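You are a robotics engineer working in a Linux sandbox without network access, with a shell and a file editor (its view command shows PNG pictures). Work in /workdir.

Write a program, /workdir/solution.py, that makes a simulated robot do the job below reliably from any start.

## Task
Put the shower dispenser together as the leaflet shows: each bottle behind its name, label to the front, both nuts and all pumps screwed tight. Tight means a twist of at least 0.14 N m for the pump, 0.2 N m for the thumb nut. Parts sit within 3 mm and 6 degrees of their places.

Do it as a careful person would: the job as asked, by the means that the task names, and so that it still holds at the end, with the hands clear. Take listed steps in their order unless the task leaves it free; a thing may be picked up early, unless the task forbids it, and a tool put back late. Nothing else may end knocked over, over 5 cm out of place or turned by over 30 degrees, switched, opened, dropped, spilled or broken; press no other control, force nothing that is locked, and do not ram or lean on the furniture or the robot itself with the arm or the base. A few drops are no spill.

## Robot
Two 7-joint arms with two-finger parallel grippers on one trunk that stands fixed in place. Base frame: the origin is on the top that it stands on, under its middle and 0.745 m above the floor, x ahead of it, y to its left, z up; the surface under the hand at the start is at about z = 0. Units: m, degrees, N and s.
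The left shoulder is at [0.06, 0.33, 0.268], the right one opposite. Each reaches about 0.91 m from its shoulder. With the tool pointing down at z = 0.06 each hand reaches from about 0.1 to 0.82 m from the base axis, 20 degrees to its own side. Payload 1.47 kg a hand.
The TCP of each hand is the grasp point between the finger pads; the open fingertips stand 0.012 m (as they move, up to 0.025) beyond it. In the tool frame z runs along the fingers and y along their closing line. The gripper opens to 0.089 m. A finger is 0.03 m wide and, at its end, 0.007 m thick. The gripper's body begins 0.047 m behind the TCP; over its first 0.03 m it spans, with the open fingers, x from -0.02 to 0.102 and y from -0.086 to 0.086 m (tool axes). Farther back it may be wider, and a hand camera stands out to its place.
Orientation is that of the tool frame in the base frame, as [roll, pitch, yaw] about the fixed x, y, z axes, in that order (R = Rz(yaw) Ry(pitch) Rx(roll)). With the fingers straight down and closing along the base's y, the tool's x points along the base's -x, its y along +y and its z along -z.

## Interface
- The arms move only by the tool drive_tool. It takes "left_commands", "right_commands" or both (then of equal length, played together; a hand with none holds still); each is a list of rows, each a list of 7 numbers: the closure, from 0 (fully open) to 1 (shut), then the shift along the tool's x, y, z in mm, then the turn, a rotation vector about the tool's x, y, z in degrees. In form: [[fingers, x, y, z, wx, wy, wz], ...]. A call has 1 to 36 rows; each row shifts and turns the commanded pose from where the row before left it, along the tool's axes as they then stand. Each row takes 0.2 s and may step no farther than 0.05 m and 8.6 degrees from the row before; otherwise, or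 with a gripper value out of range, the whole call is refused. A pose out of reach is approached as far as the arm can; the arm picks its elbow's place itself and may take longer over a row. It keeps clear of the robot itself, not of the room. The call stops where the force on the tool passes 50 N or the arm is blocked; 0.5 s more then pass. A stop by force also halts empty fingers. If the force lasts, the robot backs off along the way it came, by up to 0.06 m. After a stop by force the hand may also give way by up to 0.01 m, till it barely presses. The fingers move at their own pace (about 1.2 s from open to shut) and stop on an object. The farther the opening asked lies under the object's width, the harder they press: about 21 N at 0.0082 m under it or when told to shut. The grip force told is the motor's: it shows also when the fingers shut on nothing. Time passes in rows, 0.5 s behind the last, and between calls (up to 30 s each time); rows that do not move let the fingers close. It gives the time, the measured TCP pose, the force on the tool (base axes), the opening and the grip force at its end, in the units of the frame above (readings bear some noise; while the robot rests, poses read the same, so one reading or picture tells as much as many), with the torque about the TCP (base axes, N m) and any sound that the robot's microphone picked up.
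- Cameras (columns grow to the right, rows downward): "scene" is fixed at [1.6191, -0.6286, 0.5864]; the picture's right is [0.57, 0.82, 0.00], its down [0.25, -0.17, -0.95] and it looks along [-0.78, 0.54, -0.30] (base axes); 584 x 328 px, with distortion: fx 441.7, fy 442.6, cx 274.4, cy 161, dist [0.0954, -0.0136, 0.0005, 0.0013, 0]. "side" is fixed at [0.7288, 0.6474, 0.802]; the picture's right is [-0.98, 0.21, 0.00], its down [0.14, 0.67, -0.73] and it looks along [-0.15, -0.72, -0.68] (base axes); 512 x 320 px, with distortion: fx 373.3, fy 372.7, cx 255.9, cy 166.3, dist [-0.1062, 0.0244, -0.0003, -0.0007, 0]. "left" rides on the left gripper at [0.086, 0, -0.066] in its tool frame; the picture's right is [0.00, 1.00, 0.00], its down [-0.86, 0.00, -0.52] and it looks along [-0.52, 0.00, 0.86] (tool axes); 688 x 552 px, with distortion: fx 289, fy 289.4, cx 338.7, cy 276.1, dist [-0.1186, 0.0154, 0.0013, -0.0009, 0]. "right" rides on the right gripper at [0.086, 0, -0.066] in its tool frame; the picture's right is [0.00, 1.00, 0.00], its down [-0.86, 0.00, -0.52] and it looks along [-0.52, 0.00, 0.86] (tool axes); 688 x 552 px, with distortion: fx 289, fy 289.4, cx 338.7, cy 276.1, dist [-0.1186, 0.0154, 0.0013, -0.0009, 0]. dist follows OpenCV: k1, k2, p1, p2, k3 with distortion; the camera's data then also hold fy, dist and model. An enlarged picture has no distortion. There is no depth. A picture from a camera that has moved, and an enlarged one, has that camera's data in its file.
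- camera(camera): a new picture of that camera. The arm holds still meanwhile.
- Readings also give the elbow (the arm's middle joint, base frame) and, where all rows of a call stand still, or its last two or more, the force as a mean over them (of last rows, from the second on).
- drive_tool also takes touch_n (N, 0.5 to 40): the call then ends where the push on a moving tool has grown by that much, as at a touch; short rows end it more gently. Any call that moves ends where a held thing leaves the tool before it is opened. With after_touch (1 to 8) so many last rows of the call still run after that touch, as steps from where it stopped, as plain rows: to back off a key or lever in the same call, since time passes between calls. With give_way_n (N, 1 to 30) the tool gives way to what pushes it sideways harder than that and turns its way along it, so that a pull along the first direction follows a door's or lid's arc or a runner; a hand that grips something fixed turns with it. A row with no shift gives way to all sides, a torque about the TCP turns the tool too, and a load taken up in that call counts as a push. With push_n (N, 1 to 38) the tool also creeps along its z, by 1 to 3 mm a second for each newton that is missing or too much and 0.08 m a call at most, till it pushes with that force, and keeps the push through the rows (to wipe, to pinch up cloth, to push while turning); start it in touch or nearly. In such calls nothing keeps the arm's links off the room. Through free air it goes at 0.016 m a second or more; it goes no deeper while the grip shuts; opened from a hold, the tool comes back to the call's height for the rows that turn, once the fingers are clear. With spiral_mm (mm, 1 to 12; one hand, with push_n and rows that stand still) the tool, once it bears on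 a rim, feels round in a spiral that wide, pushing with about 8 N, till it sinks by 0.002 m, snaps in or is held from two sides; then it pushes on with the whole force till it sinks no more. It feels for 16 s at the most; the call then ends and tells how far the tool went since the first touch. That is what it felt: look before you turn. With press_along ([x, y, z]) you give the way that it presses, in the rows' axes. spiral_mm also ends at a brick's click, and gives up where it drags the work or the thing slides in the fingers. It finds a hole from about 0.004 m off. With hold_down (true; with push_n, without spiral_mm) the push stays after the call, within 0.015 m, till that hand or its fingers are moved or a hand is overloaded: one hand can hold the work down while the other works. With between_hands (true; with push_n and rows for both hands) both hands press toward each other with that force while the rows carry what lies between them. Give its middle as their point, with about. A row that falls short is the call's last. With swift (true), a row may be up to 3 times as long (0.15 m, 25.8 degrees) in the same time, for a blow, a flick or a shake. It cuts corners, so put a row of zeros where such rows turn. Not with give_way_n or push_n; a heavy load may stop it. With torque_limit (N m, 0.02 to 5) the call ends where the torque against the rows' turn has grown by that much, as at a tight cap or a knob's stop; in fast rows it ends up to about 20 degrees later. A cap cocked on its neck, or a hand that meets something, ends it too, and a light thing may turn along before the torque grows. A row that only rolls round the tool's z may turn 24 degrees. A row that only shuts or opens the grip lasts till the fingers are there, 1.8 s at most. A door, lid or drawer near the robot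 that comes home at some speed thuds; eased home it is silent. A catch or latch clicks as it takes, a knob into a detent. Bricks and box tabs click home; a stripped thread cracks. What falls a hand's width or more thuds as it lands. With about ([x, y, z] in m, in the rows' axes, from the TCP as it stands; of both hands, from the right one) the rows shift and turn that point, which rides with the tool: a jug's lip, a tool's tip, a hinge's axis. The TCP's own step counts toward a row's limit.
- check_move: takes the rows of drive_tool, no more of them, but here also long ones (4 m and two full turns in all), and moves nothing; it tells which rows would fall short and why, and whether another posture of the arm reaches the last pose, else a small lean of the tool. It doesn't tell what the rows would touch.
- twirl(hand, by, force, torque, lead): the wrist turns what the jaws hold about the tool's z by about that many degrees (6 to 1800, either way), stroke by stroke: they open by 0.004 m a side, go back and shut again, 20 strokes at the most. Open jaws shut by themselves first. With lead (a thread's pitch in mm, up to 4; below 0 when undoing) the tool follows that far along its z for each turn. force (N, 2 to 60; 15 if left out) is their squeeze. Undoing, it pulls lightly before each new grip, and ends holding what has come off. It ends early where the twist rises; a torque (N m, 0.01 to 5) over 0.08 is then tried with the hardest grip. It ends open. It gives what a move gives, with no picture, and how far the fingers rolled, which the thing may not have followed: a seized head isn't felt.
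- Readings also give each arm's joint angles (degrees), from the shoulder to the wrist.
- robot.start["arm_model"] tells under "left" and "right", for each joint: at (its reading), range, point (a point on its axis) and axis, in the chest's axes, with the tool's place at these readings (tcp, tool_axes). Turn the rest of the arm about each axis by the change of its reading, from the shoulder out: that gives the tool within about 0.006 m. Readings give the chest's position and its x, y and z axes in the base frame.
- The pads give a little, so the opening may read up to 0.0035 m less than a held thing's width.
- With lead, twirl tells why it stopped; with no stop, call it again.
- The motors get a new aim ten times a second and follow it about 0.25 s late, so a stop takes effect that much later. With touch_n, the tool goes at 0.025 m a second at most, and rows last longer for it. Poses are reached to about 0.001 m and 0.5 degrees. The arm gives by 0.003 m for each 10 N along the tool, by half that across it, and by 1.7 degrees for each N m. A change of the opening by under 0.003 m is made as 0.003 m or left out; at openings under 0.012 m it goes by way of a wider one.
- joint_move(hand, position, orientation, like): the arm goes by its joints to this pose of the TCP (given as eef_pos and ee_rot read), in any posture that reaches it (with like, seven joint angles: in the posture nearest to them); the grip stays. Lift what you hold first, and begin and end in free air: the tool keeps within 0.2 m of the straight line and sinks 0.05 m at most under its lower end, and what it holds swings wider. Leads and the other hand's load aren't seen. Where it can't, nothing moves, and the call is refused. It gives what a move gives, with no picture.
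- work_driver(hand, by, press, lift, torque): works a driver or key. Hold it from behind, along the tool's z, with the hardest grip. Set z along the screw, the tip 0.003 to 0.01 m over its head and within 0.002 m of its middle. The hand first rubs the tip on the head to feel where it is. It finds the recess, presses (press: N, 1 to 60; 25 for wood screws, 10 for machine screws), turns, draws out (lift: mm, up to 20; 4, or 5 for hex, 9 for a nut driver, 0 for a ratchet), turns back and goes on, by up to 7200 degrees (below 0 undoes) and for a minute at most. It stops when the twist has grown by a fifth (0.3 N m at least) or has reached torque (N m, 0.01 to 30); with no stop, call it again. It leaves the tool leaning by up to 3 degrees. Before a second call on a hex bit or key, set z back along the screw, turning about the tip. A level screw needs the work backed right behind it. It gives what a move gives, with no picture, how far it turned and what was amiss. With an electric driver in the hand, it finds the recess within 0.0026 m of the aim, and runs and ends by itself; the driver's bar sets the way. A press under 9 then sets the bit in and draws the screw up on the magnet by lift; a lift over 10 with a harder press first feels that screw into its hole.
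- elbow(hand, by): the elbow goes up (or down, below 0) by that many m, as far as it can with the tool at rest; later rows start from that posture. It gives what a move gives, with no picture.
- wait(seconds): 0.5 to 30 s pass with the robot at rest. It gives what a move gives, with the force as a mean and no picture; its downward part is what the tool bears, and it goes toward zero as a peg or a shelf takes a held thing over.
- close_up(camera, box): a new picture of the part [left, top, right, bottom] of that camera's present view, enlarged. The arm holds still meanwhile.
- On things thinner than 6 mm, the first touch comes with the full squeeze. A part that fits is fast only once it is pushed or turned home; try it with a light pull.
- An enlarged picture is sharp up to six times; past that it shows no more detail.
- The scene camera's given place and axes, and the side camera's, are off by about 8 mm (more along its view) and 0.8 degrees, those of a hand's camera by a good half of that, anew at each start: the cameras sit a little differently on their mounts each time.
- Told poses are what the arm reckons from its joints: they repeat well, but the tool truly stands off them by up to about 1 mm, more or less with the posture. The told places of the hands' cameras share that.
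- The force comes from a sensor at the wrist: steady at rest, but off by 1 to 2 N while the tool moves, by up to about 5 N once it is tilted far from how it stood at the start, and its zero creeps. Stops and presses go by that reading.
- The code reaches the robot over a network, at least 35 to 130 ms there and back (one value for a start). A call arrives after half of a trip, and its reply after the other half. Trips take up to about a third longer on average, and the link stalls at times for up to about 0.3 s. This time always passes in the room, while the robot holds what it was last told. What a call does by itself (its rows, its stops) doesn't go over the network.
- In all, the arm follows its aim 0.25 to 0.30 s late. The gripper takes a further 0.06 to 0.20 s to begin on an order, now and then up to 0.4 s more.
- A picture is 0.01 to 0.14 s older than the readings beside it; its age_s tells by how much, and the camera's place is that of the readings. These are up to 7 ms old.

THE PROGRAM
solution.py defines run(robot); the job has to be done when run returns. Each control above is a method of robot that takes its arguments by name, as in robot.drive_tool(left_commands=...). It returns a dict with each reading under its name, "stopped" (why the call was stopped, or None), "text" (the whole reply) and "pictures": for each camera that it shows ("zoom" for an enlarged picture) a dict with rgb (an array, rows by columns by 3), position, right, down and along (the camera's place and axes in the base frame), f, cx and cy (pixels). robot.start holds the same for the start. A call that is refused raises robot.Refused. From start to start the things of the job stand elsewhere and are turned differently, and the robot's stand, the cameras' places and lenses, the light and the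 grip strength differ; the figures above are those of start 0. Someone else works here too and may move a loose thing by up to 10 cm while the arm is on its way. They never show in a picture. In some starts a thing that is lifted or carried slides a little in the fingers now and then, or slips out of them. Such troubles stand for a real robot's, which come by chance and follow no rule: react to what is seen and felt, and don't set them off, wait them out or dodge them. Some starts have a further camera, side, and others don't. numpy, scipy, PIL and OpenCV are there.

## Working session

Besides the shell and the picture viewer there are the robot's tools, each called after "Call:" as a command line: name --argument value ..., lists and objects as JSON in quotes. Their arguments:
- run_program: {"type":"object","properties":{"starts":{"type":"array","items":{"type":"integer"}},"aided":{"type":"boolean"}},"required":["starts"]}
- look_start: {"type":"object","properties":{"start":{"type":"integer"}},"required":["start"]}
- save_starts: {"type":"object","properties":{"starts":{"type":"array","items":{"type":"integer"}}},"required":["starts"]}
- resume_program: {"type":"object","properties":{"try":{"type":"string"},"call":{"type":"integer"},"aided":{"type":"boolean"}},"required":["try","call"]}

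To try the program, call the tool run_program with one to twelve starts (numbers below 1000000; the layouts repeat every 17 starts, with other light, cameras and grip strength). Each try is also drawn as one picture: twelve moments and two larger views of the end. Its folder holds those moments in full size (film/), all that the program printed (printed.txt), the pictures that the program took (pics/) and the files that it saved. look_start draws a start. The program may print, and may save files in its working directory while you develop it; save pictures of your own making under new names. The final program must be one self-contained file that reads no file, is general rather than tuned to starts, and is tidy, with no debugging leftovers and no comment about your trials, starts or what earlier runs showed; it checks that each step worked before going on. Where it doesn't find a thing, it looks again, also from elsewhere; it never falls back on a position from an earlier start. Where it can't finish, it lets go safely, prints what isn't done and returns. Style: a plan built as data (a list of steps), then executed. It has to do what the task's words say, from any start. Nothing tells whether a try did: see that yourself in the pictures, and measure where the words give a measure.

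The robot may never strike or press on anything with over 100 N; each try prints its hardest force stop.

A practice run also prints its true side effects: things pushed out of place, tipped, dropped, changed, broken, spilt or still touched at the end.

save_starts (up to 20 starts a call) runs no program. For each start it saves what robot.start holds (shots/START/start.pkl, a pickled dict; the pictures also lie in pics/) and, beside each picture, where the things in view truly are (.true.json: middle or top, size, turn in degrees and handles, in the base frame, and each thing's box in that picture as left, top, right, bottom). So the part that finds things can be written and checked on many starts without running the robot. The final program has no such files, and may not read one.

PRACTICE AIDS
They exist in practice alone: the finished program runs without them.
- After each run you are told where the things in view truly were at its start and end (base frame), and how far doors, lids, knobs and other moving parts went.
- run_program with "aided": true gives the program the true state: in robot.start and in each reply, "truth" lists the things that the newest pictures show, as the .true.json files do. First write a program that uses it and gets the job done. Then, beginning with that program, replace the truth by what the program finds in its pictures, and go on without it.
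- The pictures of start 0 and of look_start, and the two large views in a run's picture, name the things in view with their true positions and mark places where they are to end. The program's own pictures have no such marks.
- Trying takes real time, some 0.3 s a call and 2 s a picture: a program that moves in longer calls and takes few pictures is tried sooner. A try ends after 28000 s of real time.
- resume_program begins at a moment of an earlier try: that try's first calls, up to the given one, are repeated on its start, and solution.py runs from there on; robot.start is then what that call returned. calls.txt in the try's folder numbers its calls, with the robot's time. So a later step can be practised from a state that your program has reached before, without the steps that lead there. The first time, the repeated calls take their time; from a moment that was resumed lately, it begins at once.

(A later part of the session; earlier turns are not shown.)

Call:
run_program --starts '[8,6,13,2,4]' --aided true

```text
start 8: the program ran to its end; ended at 1336 s after 779 calls; force stops 0; side effects: sd gel pump on the floor; picture: runs/033_start8/film.png
truly, at the start (base frame, m): shampoo bottle middle [0.56, -0.288, 0.075], turned 96.0 degrees; shower gel bottle middle [0.47, -0.23, 0.075], turned 82.0 degrees; hand soap bottle middle [0.655, -0.363, 0.075], turned -168.0 degrees; locking bar middle [0.655, -0.03, 0.024], turned 90.0 degrees; pump middle [0.635, 0.247, 0.091], turned -180.0 degrees; pump middle [0.56, 0.247, 0.091], turned -180.0 degrees; pump middle [0.485, 0.247, 0.091], turned -180.0 degrees; thumb nut middle [0.65, 0.16, 0.017], turned 90.0 degrees; thumb nut middle [0.57, 0.16, 0.017], turned 90.0 degrees; shower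 dispenser leaflet middle [0.218, 0.013, 0.133], turned 94.0 degrees; dispenser holder middle [0.515, -0.03, 0.077], turned 90.0 degrees; red t-shirt middle [0.54, 0.786, 0.028], its own corners (two of the hem, then the upper outer ends) [[0.603, 0.768, 0.002], [0.574, 0.855, 0.002], [0.544, 0.882, 0.001], [0.584, 0.704, 0.001]], the middle of its top edge [0.44, 0.807, 0.002], 20% lying open; beige work board middle [0.56, -0.03, 0.061], turned 90.0 degrees
truly, at the end (base frame, m): shampoo bottle middle [0.516, -0.099, 0.087], turned 90.0 degrees; shower gel bottle middle [0.515, -0.03, 0.087], turned 90.0 degrees; hand soap bottle middle [0.514, 0.041, 0.087], turned 90.0 degrees; locking bar middle [0.515, -0.03, 0.129], turned 90.0 degrees; pump middle [0.522, 0.04, 0.116], turned 87.0 degrees; pump middle [1.027, 0.023, -0.725], turned -62.0 degrees; pump middle [0.523, -0.1, 0.116], turned 88.0 degrees; thumb nut middle [0.515, -0.152, 0.146], turned -38.0 degrees; thumb nut middle [0.515, 0.092, 0.146], turned 107.0 degrees; shower dispenser leaflet middle [0.218, 0.013, 0.133], turned 94.0 degrees
[96] STAGED FALL of locking bar [0.513, -0.032, 0.189]
[96] lay the locking bar over the necks: the right hand did not arrive (the held thing left the tool)
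[128] lay the locking bar over the necks: the left hand did not arrive (stopped in row 5 (left hand): the held thing left the tool; the commanded pose is now the measured one)
[178] lay the locking bar over the necks: the right hand did not arrive (stopped in row 4 (right hand): the held thing left the tool; the commanded pose is now the measured one)
[212] NOTE heard: thud | stopped in row 13 (right hand): the held thing left the tool; the commanded pose is now the measured one
[212] set thumb nut 1 on its thread: the right hand did not arrive (stopped in row 13 (right hand): the held thing left the tool; the commanded pose is now the measured one)
[284] set thumb nut 1 on its thread: the right hand did not arrive (stopped in row 4 (right hand): the held thing left the tool; the commanded pose is now the measured one)
[415] STAGED FALL of thumb nut 2 [0.571, 0.158, 0.069]
[415] set thumb nut 2 on its thread: the left hand did not arrive (the held thing left the tool)
[481] NOTE heard: thud
[482] NOTE heard: thud
[483] STAGED FALL of pump 2 [0.526, 0.032, 0.299]
[483] set pump 2 on its thread: the left hand did not arrive (the held thing left the tool)
[524] set pump 2 on its thread: the pump 2 is not to be found
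[564] set pump 2 on its thread: the pump 2 is not to be found
[605] set pump 2 on its thread: the pump 2 is not to be found
[645] set pump 2 on its thread: the pump 2 is not to be found
[645] GAVE UP set pump 2 on its thread
[652] NOTE heard: thud
[654] STAGED FALL of pump 3 [0.522, 0.049, 0.299]
[654] set pump 3 on its thread: the left hand did not arrive (the held thing left the tool)
[779] The dispenser is put together.
[779] real time 1801 cpu 230 turned []

start 6: the program ran to its end; ended at 1060 s after 550 calls; force stops 0; side effects: none; picture: runs/033_start6/film.png
truly, at the start (base frame, m): shampoo bottle middle [0.263, -0.175, 0.075], turned 51.0 degrees; shower gel bottle middle [0.221, -0.064, 0.075], turned 56.0 degrees; hand soap bottle middle [0.286, -0.28, 0.075], turned 49.0 degrees; locking bar middle [0.513, -0.06, 0.024], turned 45.0 degrees; pump middle [0.695, 0.15, 0.091], turned 135.0 degrees; pump middle [0.642, 0.203, 0.091], turned 135.0 degrees; pump middle [0.588, 0.256, 0.091], turned 135.0 degrees; thumb nut middle [0.644, 0.093, 0.017], turned 11.0 degrees; thumb nut middle [0.587, 0.134, 0.017], turned 45.0 degrees; shower dispenser leaflet middle [0.269, 0.297, 0.133], turned 67.0 degrees; dispenser holder middle [0.414, 0.039, 0.077], turned 45.0 degrees; beige work board middle [0.445, 0.007, 0.061], turned 45.0 degrees
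truly, at the end (base frame, m): shampoo bottle middle [0.363, -0.011, 0.087], turned 45.0 degrees; shower gel bottle middle [0.414, 0.039, 0.087], turned 45.0 degrees; hand soap bottle middle [0.463, 0.089, 0.087], turned 45.0 degrees; locking bar middle [0.415, 0.039, 0.129], turned 45.0 degrees; pump middle [0.468, 0.084, 0.116], turned 43.0 degrees; pump middle [0.418, 0.034, 0.116], turned 38.0 degrees; pump middle [0.368, -0.016, 0.116], turned 44.0 degrees; thumb nut middle [0.5, 0.125, 0.146], turned 118.0 degrees; thumb nut middle [0.327, -0.047, 0.146], turned 127.0 degrees; shower dispenser leaflet middle [0.269, 0.297, 0.133], turned 67.0 degrees
[120] STAGED FALL of thumb nut 1 [0.587, 0.136, 0.066]
[120] set thumb nut 1 on its thread: the left hand did not arrive (the held thing left the tool)
[180] NOTE heard: thud
[182] STAGED FALL of pump 1 [0.448, 0.087, 0.297]
[182] set pump 1 on its thread: the left hand did not arrive (the held thing left the tool)
[288] NOTE heard: thud
[290] STAGED FALL of pump 2 [0.536, 0.125, 0.296]
[290] set pump 2 on its thread: the left hand did not arrive (the held thing left the tool)
[423] NOTE heard: thud
[425] STAGED FALL of pump 3 [0.461, 0.091, 0.301]
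[425] set pump 3 on its thread: the left hand did not arrive (the held thing left the tool)
[550] The dispenser is put together.
[550] real time 1586 cpu 184 turned []

start 13: the program ran to its end; ended at 620 s after 340 calls; force stops 0; side effects: none; picture: runs/033_start13/film.png
truly, at the start (base frame, m): shampoo bottle middle [0.56, -0.288, 0.075], turned 96.0 degrees; shower gel bottle middle [0.47, -0.23, 0.075], turned 82.0 degrees; hand soap bottle middle [0.645, -0.315, 0.075], turned -92.0 degrees; locking bar middle [0.655, -0.03, 0.024], turned 90.0 degrees; pump middle [0.635, 0.247, 0.091], turned -180.0 degrees; pump middle [0.56, 0.247, 0.091], turned -180.0 degrees; pump middle [0.485, 0.247, 0.091], turned -180.0 degrees; thumb nut middle [0.658, 0.16, 0.017], turned 86.0 degrees; thumb nut middle [0.57, 0.16, 0.017], turned 90.0 degrees; red t-shirt middle [0.54, 0.786, 0.028], its own corners (two of the hem, then the upper outer ends) [[0.603, 0.768, 0.002], [0.574, 0.855, 0.002], [0.544, 0.882, 0.001], [0.584, 0.704, 0.001]], the middle of its top edge [0.44, 0.807, 0.002], 20% lying open; shower dispenser leaflet middle [0.238, 0.081, 0.133], turned 83.0 degrees; dispenser holder middle [0.515, -0.03, 0.077], turned 90.0 degrees
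truly, at the end (base frame, m): shampoo bottle middle [0.515, -0.099, 0.087], turned 90.0 degrees; shower gel bottle middle [0.515, -0.029, 0.087], turned 90.0 degrees; hand soap bottle middle [0.515, 0.039, 0.087], turned 90.0 degrees; locking bar middle [0.515, -0.031, 0.129], turned 90.0 degrees; pump middle [0.523, 0.039, 0.116], turned 85.0 degrees; pump middle [0.523, -0.029, 0.116], turned 89.0 degrees; pump middle [0.523, -0.1, 0.116], turned 87.0 degrees; thumb nut middle [0.515, 0.092, 0.146], turned 2.0 degrees; thumb nut middle [0.515, -0.152, 0.146], turned -162.0 degrees; shower dispenser leaflet middle [0.238, 0.081, 0.133], turned 83.0 degrees
[128] STAGED FALL of thumb nut 2 [0.658, 0.16, 0.067]
[128] set thumb nut 2 on its thread: the left hand did not arrive (the held thing left the tool)
[213] STAGED FALL of pump 3 [0.522, 0.047, 0.298]
[213] set pump 3 on its thread: the left hand did not arrive (the held thing left the tool)
[340] The dispenser is put together.
[340] real time 872 cpu 99 turned []

start 2: the program ran to its end; ended at 237 s after 123 calls; force stops 0; side effects: none; picture: runs/033_start2/film.png
truly, at the start (base frame, m): shampoo bottle middle [0.576, -0.176, 0.075], turned 31.0 degrees; shower gel bottle middle [0.47, -0.13, 0.075], turned 82.0 degrees; hand soap bottle middle [0.666, -0.239, 0.075], turned -76.0 degrees; locking bar middle [0.655, 0.07, 0.024], turned 90.0 degrees; pump middle [0.635, 0.347, 0.091], turned -180.0 degrees; pump middle [0.56, 0.347, 0.091], turned -180.0 degrees; pump middle [0.485, 0.347, 0.091], turned -180.0 degrees; thumb nut middle [0.65, 0.26, 0.017], turned 90.0 degrees; thumb nut middle [0.578, 0.267, 0.017], turned 37.0 degrees; shower dispenser leaflet middle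 [0.233, 0.099, 0.133], turned 89.0 degrees; dispenser holder middle [0.515, 0.07, 0.077], turned 90.0 degrees; beige work board middle [0.56, 0.07, 0.061], turned 90.0 degrees
truly, at the end (base frame, m): shampoo bottle middle [0.514, 0.0, 0.087], turned 90.0 degrees; shower gel bottle middle [0.377, 0.038, 0.03], turned 0.0 degrees; hand soap bottle middle [0.666, -0.239, 0.075], turned -76.0 degrees; locking bar middle [0.655, 0.07, 0.024], turned 90.0 degrees; pump middle [0.635, 0.347, 0.091], turned -180.0 degrees; pump middle [0.56, 0.347, 0.091], turned -180.0 degrees; pump middle [0.485, 0.347, 0.091], turned -180.0 degrees; thumb nut middle [0.65, 0.26, 0.017], turned 90.0 degrees; thumb nut middle [0.578, 0.267, 0.017], turned 37.0 degrees; shower dispenser leaflet middle [0.233, 0.099, 0.133], turned 89.0 degrees
[63] NOTE heard: thud
[65] STAGED FALL of shower gel bottle [0.498, -0.001, 0.303]
[65] stand the shower gel bottle behind its name: the right hand did not arrive (the held thing left the tool)
[83] stand the shower gel bottle behind its name: no hand can get the shower gel bottle to its place
[98] stand the shower gel bottle behind its name: no hand can get the shower gel bottle to its place
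[113] stand the shower gel bottle behind its name: no hand can get the shower gel bottle to its place
[121] stand the shower gel bottle behind its name: no hand can get the shower gel bottle to its place
[121] GAVE UP stand the shower gel bottle behind its name
[123] Not done: stand the shower gel bottle behind its name; stand the hand soap bottle behind its name; lay the locking bar over the necks; set thumb nut 1 on its thread; set thumb nut 2 on its thread; set pump 1 on its thread; set pump 2 on its thread; set pump 3 on its thread; clear the hands
[123] real time 317 cpu 67 turned []

start 4: the program ran to its end; ended at 1162 s after 678 calls; force stops 0; side effects: none; picture: runs/033_start4/film.png
truly, at the start (base frame, m): shampoo bottle middle [0.56, -0.288, 0.075], turned 96.0 degrees; shower gel bottle middle [0.47, -0.23, 0.075], turned 82.0 degrees; hand soap bottle middle [0.65, -0.346, 0.075], turned 94.0 degrees; locking bar middle [0.655, -0.03, 0.024], turned 90.0 degrees; pump middle [0.635, 0.247, 0.091], turned -180.0 degrees; pump middle [0.56, 0.247, 0.091], turned -180.0 degrees; pump middle [0.485, 0.247, 0.091], turned -180.0 degrees; thumb nut middle [0.662, 0.148, 0.017], turned -32.0 degrees; thumb nut middle [0.57, 0.16, 0.017], turned 90.0 degrees; shower dispenser leaflet middle [0.223, 0.019, 0.133], turned 86.0 degrees; dispenser holder middle [0.515, -0.03, 0.077], turned 90.0 degrees; beige work board middle [0.56, -0.03, 0.061], turned 90.0 degrees
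truly, at the end (base frame, m): shampoo bottle middle [0.514, -0.099, 0.087], turned 90.0 degrees; shower gel bottle middle [0.515, -0.03, 0.087], turned 89.0 degrees; hand soap bottle middle [0.514, 0.041, 0.087], turned 90.0 degrees; locking bar middle [0.515, -0.03, 0.129], turned 90.0 degrees; pump middle [0.521, 0.041, 0.116], turned 88.0 degrees; pump middle [0.522, -0.03, 0.116], turned 87.0 degrees; pump middle [0.522, -0.099, 0.116], turned 88.0 degrees; thumb nut middle [0.515, -0.152, 0.146], turned -45.0 degrees; thumb nut middle [0.505, 0.228, 0.017], turned 94.0 degrees; shower dispenser leaflet middle [0.223, 0.019, 0.133], turned 86.0 degrees
[52] NOTE heard: thud
[54] STAGED FALL of shampoo bottle [0.518, -0.112, 0.29]
[54] stand the shampoo bottle behind its name: the right hand did not arrive (the held thing left the tool)
[170] stand the hand soap bottle behind its name: the right hand did not arrive (stopped in row 4 (right hand): the held thing left the tool; the commanded pose is now the measured one)
[220] STAGED FALL of thumb nut 1 [0.66, 0.148, 0.069]
[220] set thumb nut 1 on its thread: the left hand did not arrive (the held thing left the tool)
[266] set thumb nut 2 on its thread: the fingers did not close on the thumb nut 2
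[324] set thumb nut 2 on its thread: the thumb nut 2 is not to be found
[366] set thumb nut 2 on its thread: the fingers did not close on the thumb nut 2
[407] set thumb nut 2 on its thread: the thumb nut 2 is not to be found
[443] set thumb nut 2 on its thread: no hand can get the thumb nut 2 to its place
[443] GAVE UP set thumb nut 2 on its thread
[488] NOTE heard: thud
[490] STAGED FALL of pump 3 [0.57, 0.132, 0.283]
[490] set pump 3 on its thread: the left hand did not arrive (the held thing left the tool)
[517] set pump 3 on its thread: the fingers met something on the way to the pump 3
[678] The dispenser is put together.
[678] real time 1606 cpu 201 turned []
```

```bash
cd /workdir && ls && wc -l src/*.py && cat build.sh
```

```text
ba0.py
build.sh
c004.npy
dd.py
dev_drop.py
dev_exp1.py
dev_exp2.py
dev_exp3.py
dev_log.py
dev_noscrew.py
dev_stage.py
dev_truth_bench.py
e10.py
e11.py
e2.py
e3.py
e5.py
e6.py
e7.py
e8.py
e9.py
ed1.py
falls.py
fk.py
lg.sh
lib0.py
lib1.py
m1.py
m2.py
m3.py
mock.py
mont.py
off.py
pics
runs
shots
solution.py
src
src_v1
src_v2
src_v3
src_v4
src_v5
src_v6
st1.py
start0
t1.py
t10.py
t11.py
t12.py
t13.py
t14.py
t15.py
t16.py
t17.py
t18.py
t19.py
t2.py
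t20.py
t21.py
t22.py
t23.py
t24.py
t25.py
t26.py
t3.py
t30.py
t31.py
t32.py
t33.py
t34.py
t4.py
t5.py
t6.py
t7.py
t8.py
t9.py
truth_tab.py
v
vh.py
  131 src/a_base.py
  196 src/b_arm.py
   92 src/c_space.py
  356 src/d_sight.py
  346 src/e_bench.py
  451 src/f_hands.py
  268 src/g_job.py
 1840 total
#!/bin/bash
cd /workdir; cat src/[a-g]_*.py "$@" > solution.py; python3 -c "import ast;ast.parse(open('solution.py').read())"; python3 -m pyflakes solution.py 2>/dev/null; wc -l solution.py
```

```bash
cd /workdir && cat src/a_base.py src/b_arm.py
```

```text
"""Assemble the shower dispenser: three bottles, the locking bar, two thumb nuts, three pumps.

Poses are 4x4 matrices in the base frame. A part's frame has its origin under the middle of its
foot, z up and x toward its front (name plates, label, nozzle). Lengths in m, angles in degrees.
"""
from contextlib import suppress
from dataclasses import dataclass, replace
from functools import cache
from itertools import cycle, islice, permutations, product

import cv2
import numpy as np
from scipy.spatial import ConvexHull
from scipy.spatial.transform import Rotation

# ---------------------------------------------------------------- dimensions of the kit

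BOARD_TOP = 0.009
BASE_HALF, BASE_TOP = (0.045, 0.140), 0.012
POCKET_YS, POCKET_HALF, POCKET_TOP = (-0.07, 0.0, 0.07), 0.031, 0.037
POST_YS, POST_RADIUS, POST_TOP, STUD_TOP = (-0.122, 0.122), 0.007, 0.117, 0.136
BOTTLE_HALF, BOTTLE_SHOULDER, BOTTLE_TOP = 0.025, 0.105, 0.131
NECK_RADIUS, MOUTH_RADIUS = 0.012, 0.0095
BAR_HALF, BAR_THICK, BAR_REST = (0.022, 0.137), 0.006, 0.012
NUT_RADIUS, NUT_HEIGHT = 0.0123, 0.016
COLLAR_RADIUS, COLLAR_HEIGHT, HEAD_RADIUS, PUMP_TOP = 0.016, 0.016, 0.0113, 0.040
NOZZLE_REACH, TUBE_RADIUS, TUBE_LENGTH = 0.032, 0.003, 0.100
RACK_ENDS, RACK_SHELF, RACK_TOP = (-0.114, 0.124), 0.036, 0.112
COLLAR_SEAT = 0.1192


@dataclass(frozen=True)
class Thread:
    """Its pitch, the turn from its start until it is tight, the twist to feel, and the last pull after that."""
    pitch: float
    travel: float
    twist: float
    last_pull: int

    @property
    def depth(self):
        return self.pitch * self.travel / 360


THREADS = {"nut": Thread(0.001, 2160, 0.22, 75), "pump": Thread(0.003, 714, 0.17, 9)}

# ---------------------------------------------------------------- the robot

FULL_OPENING = 0.0888
SHOULDER = {"left": np.array([0.06, 0.33, 0.268]), "right": np.array([0.06, -0.33, 0.268])}
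UPPER_ARM, FOREARM, WRIST_OFFSET, HAND_LENGTH = 0.298, 0.351, 0.076, 0.247
CAMERA = np.array([0.086, 0.0, -0.066])
WRIST_RANGE = 150
UP = np.array([0.0, 0.0, 1.0])
DOWN = np.diag([1.0, -1.0, -1.0, 1.0])


class Setback(Exception):
    """A step did not work out this time; it may be tried again."""


def wrap(angle):
    return (angle + 180) % 360 - 180


def norm(vector):
    return float(np.linalg.norm(vector))


def pose(position=(0, 0, 0), turn=(0, 0, 0)):
    """Pose from a position and a rotation vector."""
    out = np.eye(4)
    out[:3, :3] = cv2.Rodrigues(np.radians(np.array(turn, float)))[0]
    out[:3, 3] = position
    return out


def upright(position, yaw):
    return pose(position, (0, 0, yaw))


def raised(frame, height):
    return pose(UP * height) @ frame


def inverse(frame):
    return np.linalg.inv(frame)


def apply(frame, points):
    return np.asarray(points, float) @ frame[:3, :3].T + frame[:3, 3]


def turn_of(frame):
    return Rotation.from_matrix(frame[:3, :3]).as_rotvec(degrees=True)


def heading(frame):
    """Turn about the vertical that is left when the tilt is taken out."""
    return float(np.degrees(np.arctan2(frame[1, 0] - frame[0, 1], frame[0, 0] + frame[1, 1])))


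def bearing(vector):
    return float(np.degrees(np.arctan2(vector[1], vector[0])))


def tilt(frame):
    return float(np.degrees(np.arccos(np.clip(frame[2, 2], -1, 1))))


def tool_pose(position, yaw, lean=(0, 0, 0)):
    """Fingers down, the camera toward yaw, then leant about the tool's own axes."""
    return upright(position, yaw) @ DOWN @ pose(turn=lean)


def tool_yaw(tool):
    return heading(tool @ DOWN)


def tool_lean(tool):
    return turn_of(inverse(tool_pose((0, 0, 0), tool_yaw(tool))) @ tool)


def leant(tool):
    return tilt(tool @ DOWN)


def fingertip_reach(opening):
    """How far the fingertips stand beyond the TCP; the linkage swings on an arc."""
    return -0.0308 + np.sqrt(0.055 ** 2 - ((opening - 0.018) / 2) ** 2)


# ---------------------------------------------------------------- moving

class Link:
    """The connection to the robot, with its latest readings."""

    def __init__(self, robot):
        self.robot = robot
        self.state = dict(robot.start)

    def act(self, control, **arguments):
        try:
            reply = getattr(self.robot, control)(**arguments)
        except self.robot.Refused as refusal:
            raise Setback(f"{control} was refused: {refusal}") from None
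        self.state.update(reply)
        return reply


class Arm:
    def __init__(self, link, name):
        self.link, self.name = link, name
        self.side = 1 if name == "left" else -1
        self.closure = 0.0
        self.aim = self.tool
        self.lens = Lens()

    def read(self, key):
        return np.array(self.link.state[f"{self.name}_{key}"], float)

    @property
    def tool(self):
        turn = Rotation.from_euler("xyz", self.read("ee_rot"), degrees=True)
        return pose(self.read("eef_pos"), turn.as_rotvec(degrees=True))

    @property
    def position(self):
        return self.read("eef_pos")

    @property
    def opening(self):
        return float(self.read("opening"))

    def azimuth(self, position):
        """The tool's yaw at which the last joint is in the middle of its range."""
        return bearing(position - SHOULDER[self.name])

    def wrist_turn(self, tool):
        return wrap(tool_yaw(tool) - self.azimuth(tool[:3, 3]))

    @property
    def yaw(self):
        """The aimed yaw, counted on past a half turn as the last joint counts it."""
        rough = self.azimuth(self.position) + self.side * self.read("joint angles")[6]
        return rough + wrap(tool_yaw(self.aim) - rough)

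    def wrist(self, tool):
        """The way from the shoulder to the middle of the wrist."""
        axis = tool[:3, 2]
        flange = tool[:3, 3] - HAND_LENGTH * axis - SHOULDER[self.name]
        outward = flange * (1, 1, 0) - (flange[:2] @ axis[:2]) * axis
        return flange - WRIST_OFFSET * outward / norm(outward)

    def spare_reach(self, tool):
        wrist = self.wrist(tool)
        return min(UPPER_ARM + FOREARM - 0.009 - norm(wrist), norm(wrist[:2]) - 0.10 + min(wrist[2], 0))

    def forearm_points(self, tool):
        """The outline of the elbow and the forearm, with the elbow as high as it goes."""
        wrist = self.wrist(tool)
        way = wrist / norm(wrist)
        above = (UP - way[2] * way) / np.sqrt(1 - way[2] ** 2)
        out = (UPPER_ARM ** 2 - FOREARM ** 2 + norm(wrist) ** 2) / (2 * norm(wrist))
        elbow = out * way + np.sqrt(max(0, UPPER_ARM ** 2 - out ** 2)) * above
        girth = np.linspace(0.085, 0.055, 8)[:, None, None] * np.vstack([np.eye(3), -np.eye(3)])
        return (SHOULDER[self.name] + np.linspace(elbow, wrist, 8)[:, None] + girth).reshape(-1, 3)

    def reaches(self, tool):
        return self.spare_reach(tool) > 0 and abs(self.wrist_turn(tool)) <= WRIST_RANGE

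    def run(self, control, **arguments):
        """Call a control that leaves the aim where the tool is."""
        reply = self.link.act(control, **arguments)
        self.aim = self.tool
        return reply

    def drive(self, rows, **options):
        """Play rows of [shift in m, turn]; returns why they were stopped, or None."""
        for first in range(0, len(rows), 36):
            part = np.array(rows[first:first + 36], float)
            commands = [[self.closure, *(row[:3] * 1000).tolist(), *row[3:].tolist()] for row in part]
            aim = self.aim
            stopped = self.run("drive_tool", **{f"{self.name}_commands": commands}, **options)["stopped"]
            if stopped:
                return stopped
            for row in part:
                aim = aim @ pose(row[:3], row[3:])
            # The readings scatter about the aim, so they correct it only in part.
            slip = inverse(self.aim) @ aim
            if norm(slip[:3, 3]) < 0.002 and norm(turn_of(slip)) < 1:
                self.aim = self.aim @ pose(0.7 * slip[:3, 3], 0.7 * turn_of(slip))
        return None

    def detour(self, first, last):
        """A waypoint that keeps a wide swing from passing close to the shoulder."""
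        ends = [tool[:2, 3] - SHOULDER[self.name][:2] for tool in (first, last)]
        middle = (ends[0] + ends[1]) / 2
        radius = min(map(norm, ends))
        if norm(middle) > min(radius, 0.33) - 0.01:
            return []
        spot = np.r_[SHOULDER[self.name][:2] + middle * radius / norm(middle), first[2, 3]]
        turn = (self.wrist_turn(first) + self.wrist_turn(last)) / 2
        return [tool_pose(spot, self.azimuth(spot) + turn, (tool_lean(first) + tool_lean(last)) / 2)]

    def within_reach(self, tool):
        """The pose, drawn in toward the shoulder as far as the arm needs."""
        inward = upright((0, 0, 0), self.azimuth(tool[:3, 3]))[:3, 0] * -0.01
        for _ in range(15):
            if self.spare_reach(tool) > 0.003 or norm(tool[:2, 3] - SHOULDER[self.name][:2]) < 0.4:
                break
            tool = pose(inward) @ tool
        return tool

    def sweep(self, targets, start, speed=0.1, spin=60, yaw=None):
        """Poses a row apart along straight legs; the wrist takes the way round that its range allows."""
        poses, here, yaw_here = [], start, self.yaw
        for target in targets:
            yaw_there = self.azimuth(target[:3, 3]) + self.wrist_turn(target) if yaw is None else yaw
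            if abs(wrap(yaw_there - yaw_here)) < 20 and abs(self.wrist_turn(target)) > WRIST_RANGE:
                yaw_there = yaw_here + wrap(yaw_there - yaw_here)
            before = np.r_[here[:3, 3], yaw_here, tool_lean(here)]
            change = np.r_[target[:3, 3], yaw_there, tool_lean(target)] - before
            angle = abs(change[3]) + norm(change[4:])
            count = int(np.ceil(max(norm(change[:3]) / speed, angle / spin) / 0.2 - 1e-4))
            weights = np.r_[0.5, np.ones(count - 1), 0.5] if count > 1 else np.ones(count)
            for share in np.cumsum(weights) / weights.sum():
                values = before + share * change
                poses.append(tool_pose(values[:3], values[3], values[4:]))
            here, yaw_here = target, yaw_there
        return poses

    def rows_through(self, targets, speed, spin, yaw=None):
        poses = [self.aim, *self.sweep(targets, self.aim, speed, spin, yaw)]
        steps = [inverse(here) @ there for here, there in zip(poses, poses[1:])]
        return [np.r_[step[:3, 3], turn_of(step)] for step in steps]

    def move(self, *targets, speed=0.2, yaw=None, brisk=False):
        """Move through free air and make sure of arriving."""
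        rows = self.rows_through(targets, speed, 90 if brisk else 42, yaw)
        stopped = self.drive(rows + [np.zeros(6)] * (2 if brisk else 1), **({"swift": True} if brisk else {}))
        if not stopped and not self.stands_at(targets[-1]):
            stopped = self.drive([np.zeros(6)] * 2) or norm(self.read("contact_force")) > 8 and "it met something"
        if not stopped and not self.stands_at(targets[-1]):
            stopped = self.drive(self.rows_through(targets[-1:], 0.05, 20, yaw) + [np.zeros(6)] * 2)
        if stopped or not self.stands_at(targets[-1]):
            raise Setback(f"the {self.name} hand did not arrive ({stopped or 'out of reach'})")

    def stands_at(self, target):
        miss = inverse(target) @ self.tool
        return norm(miss[:3, 3]) < 0.003 and norm(turn_of(miss)) < 2

    def approach(self, target, touch, speed=0.025):
        """Move slowly until something is touched; tells whether it was."""
        return self.drive(self.rows_through([target], speed, 20), touch_n=touch) is not None

    def look(self, at=None, zoom=1):
        """A picture of the hand's camera, enlarged round a point if asked."""
        view = View(self.link.act("camera", camera=self.name)["pictures"][self.name], self)
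        if zoom == 1:
            return view
        size = np.array(view.rgb.shape[1::-1])
        half = size / zoom / 2
        middle = np.clip(view.pixels(at), half, size - half)
        box = [int(edge) for edge in (*(middle - half), *(middle + half))]
        return View(self.link.act("close_up", camera=self.name, box=box)["pictures"]["zoom"], self)

    def set_opening(self, opening):
        """Have the fingers go to this opening during the next move."""
        self.closure = float(np.clip(1 - opening / FULL_OPENING, 0, 1))

    def grip(self, opening=0.0):
        self.set_opening(opening)
        self.drive([np.zeros(6)])

    def swing(self, tool):
        """Go by the joints, into the posture that has the elbow up over the line from the shoulder to the wrist."""
        like = [-self.side * bearing(self.wrist(tool)), 10, 0, 90, 0, 80, self.side * self.wrist_turn(tool)]
        self.run("joint_move", hand=self.name, position=tool[:3, 3].tolist(), like=[float(angle) for angle in like],
                 orientation=Rotation.from_matrix(tool[:3, :3]).as_euler("xyz", degrees=True).tolist())
        if leant(tool) > 25:
            with suppress(Setback):
                self.run("elbow", hand=self.name, by=0.2)

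    @property
    def strayed(self):
        return abs(self.read("joint angles")[2]) > 25
```

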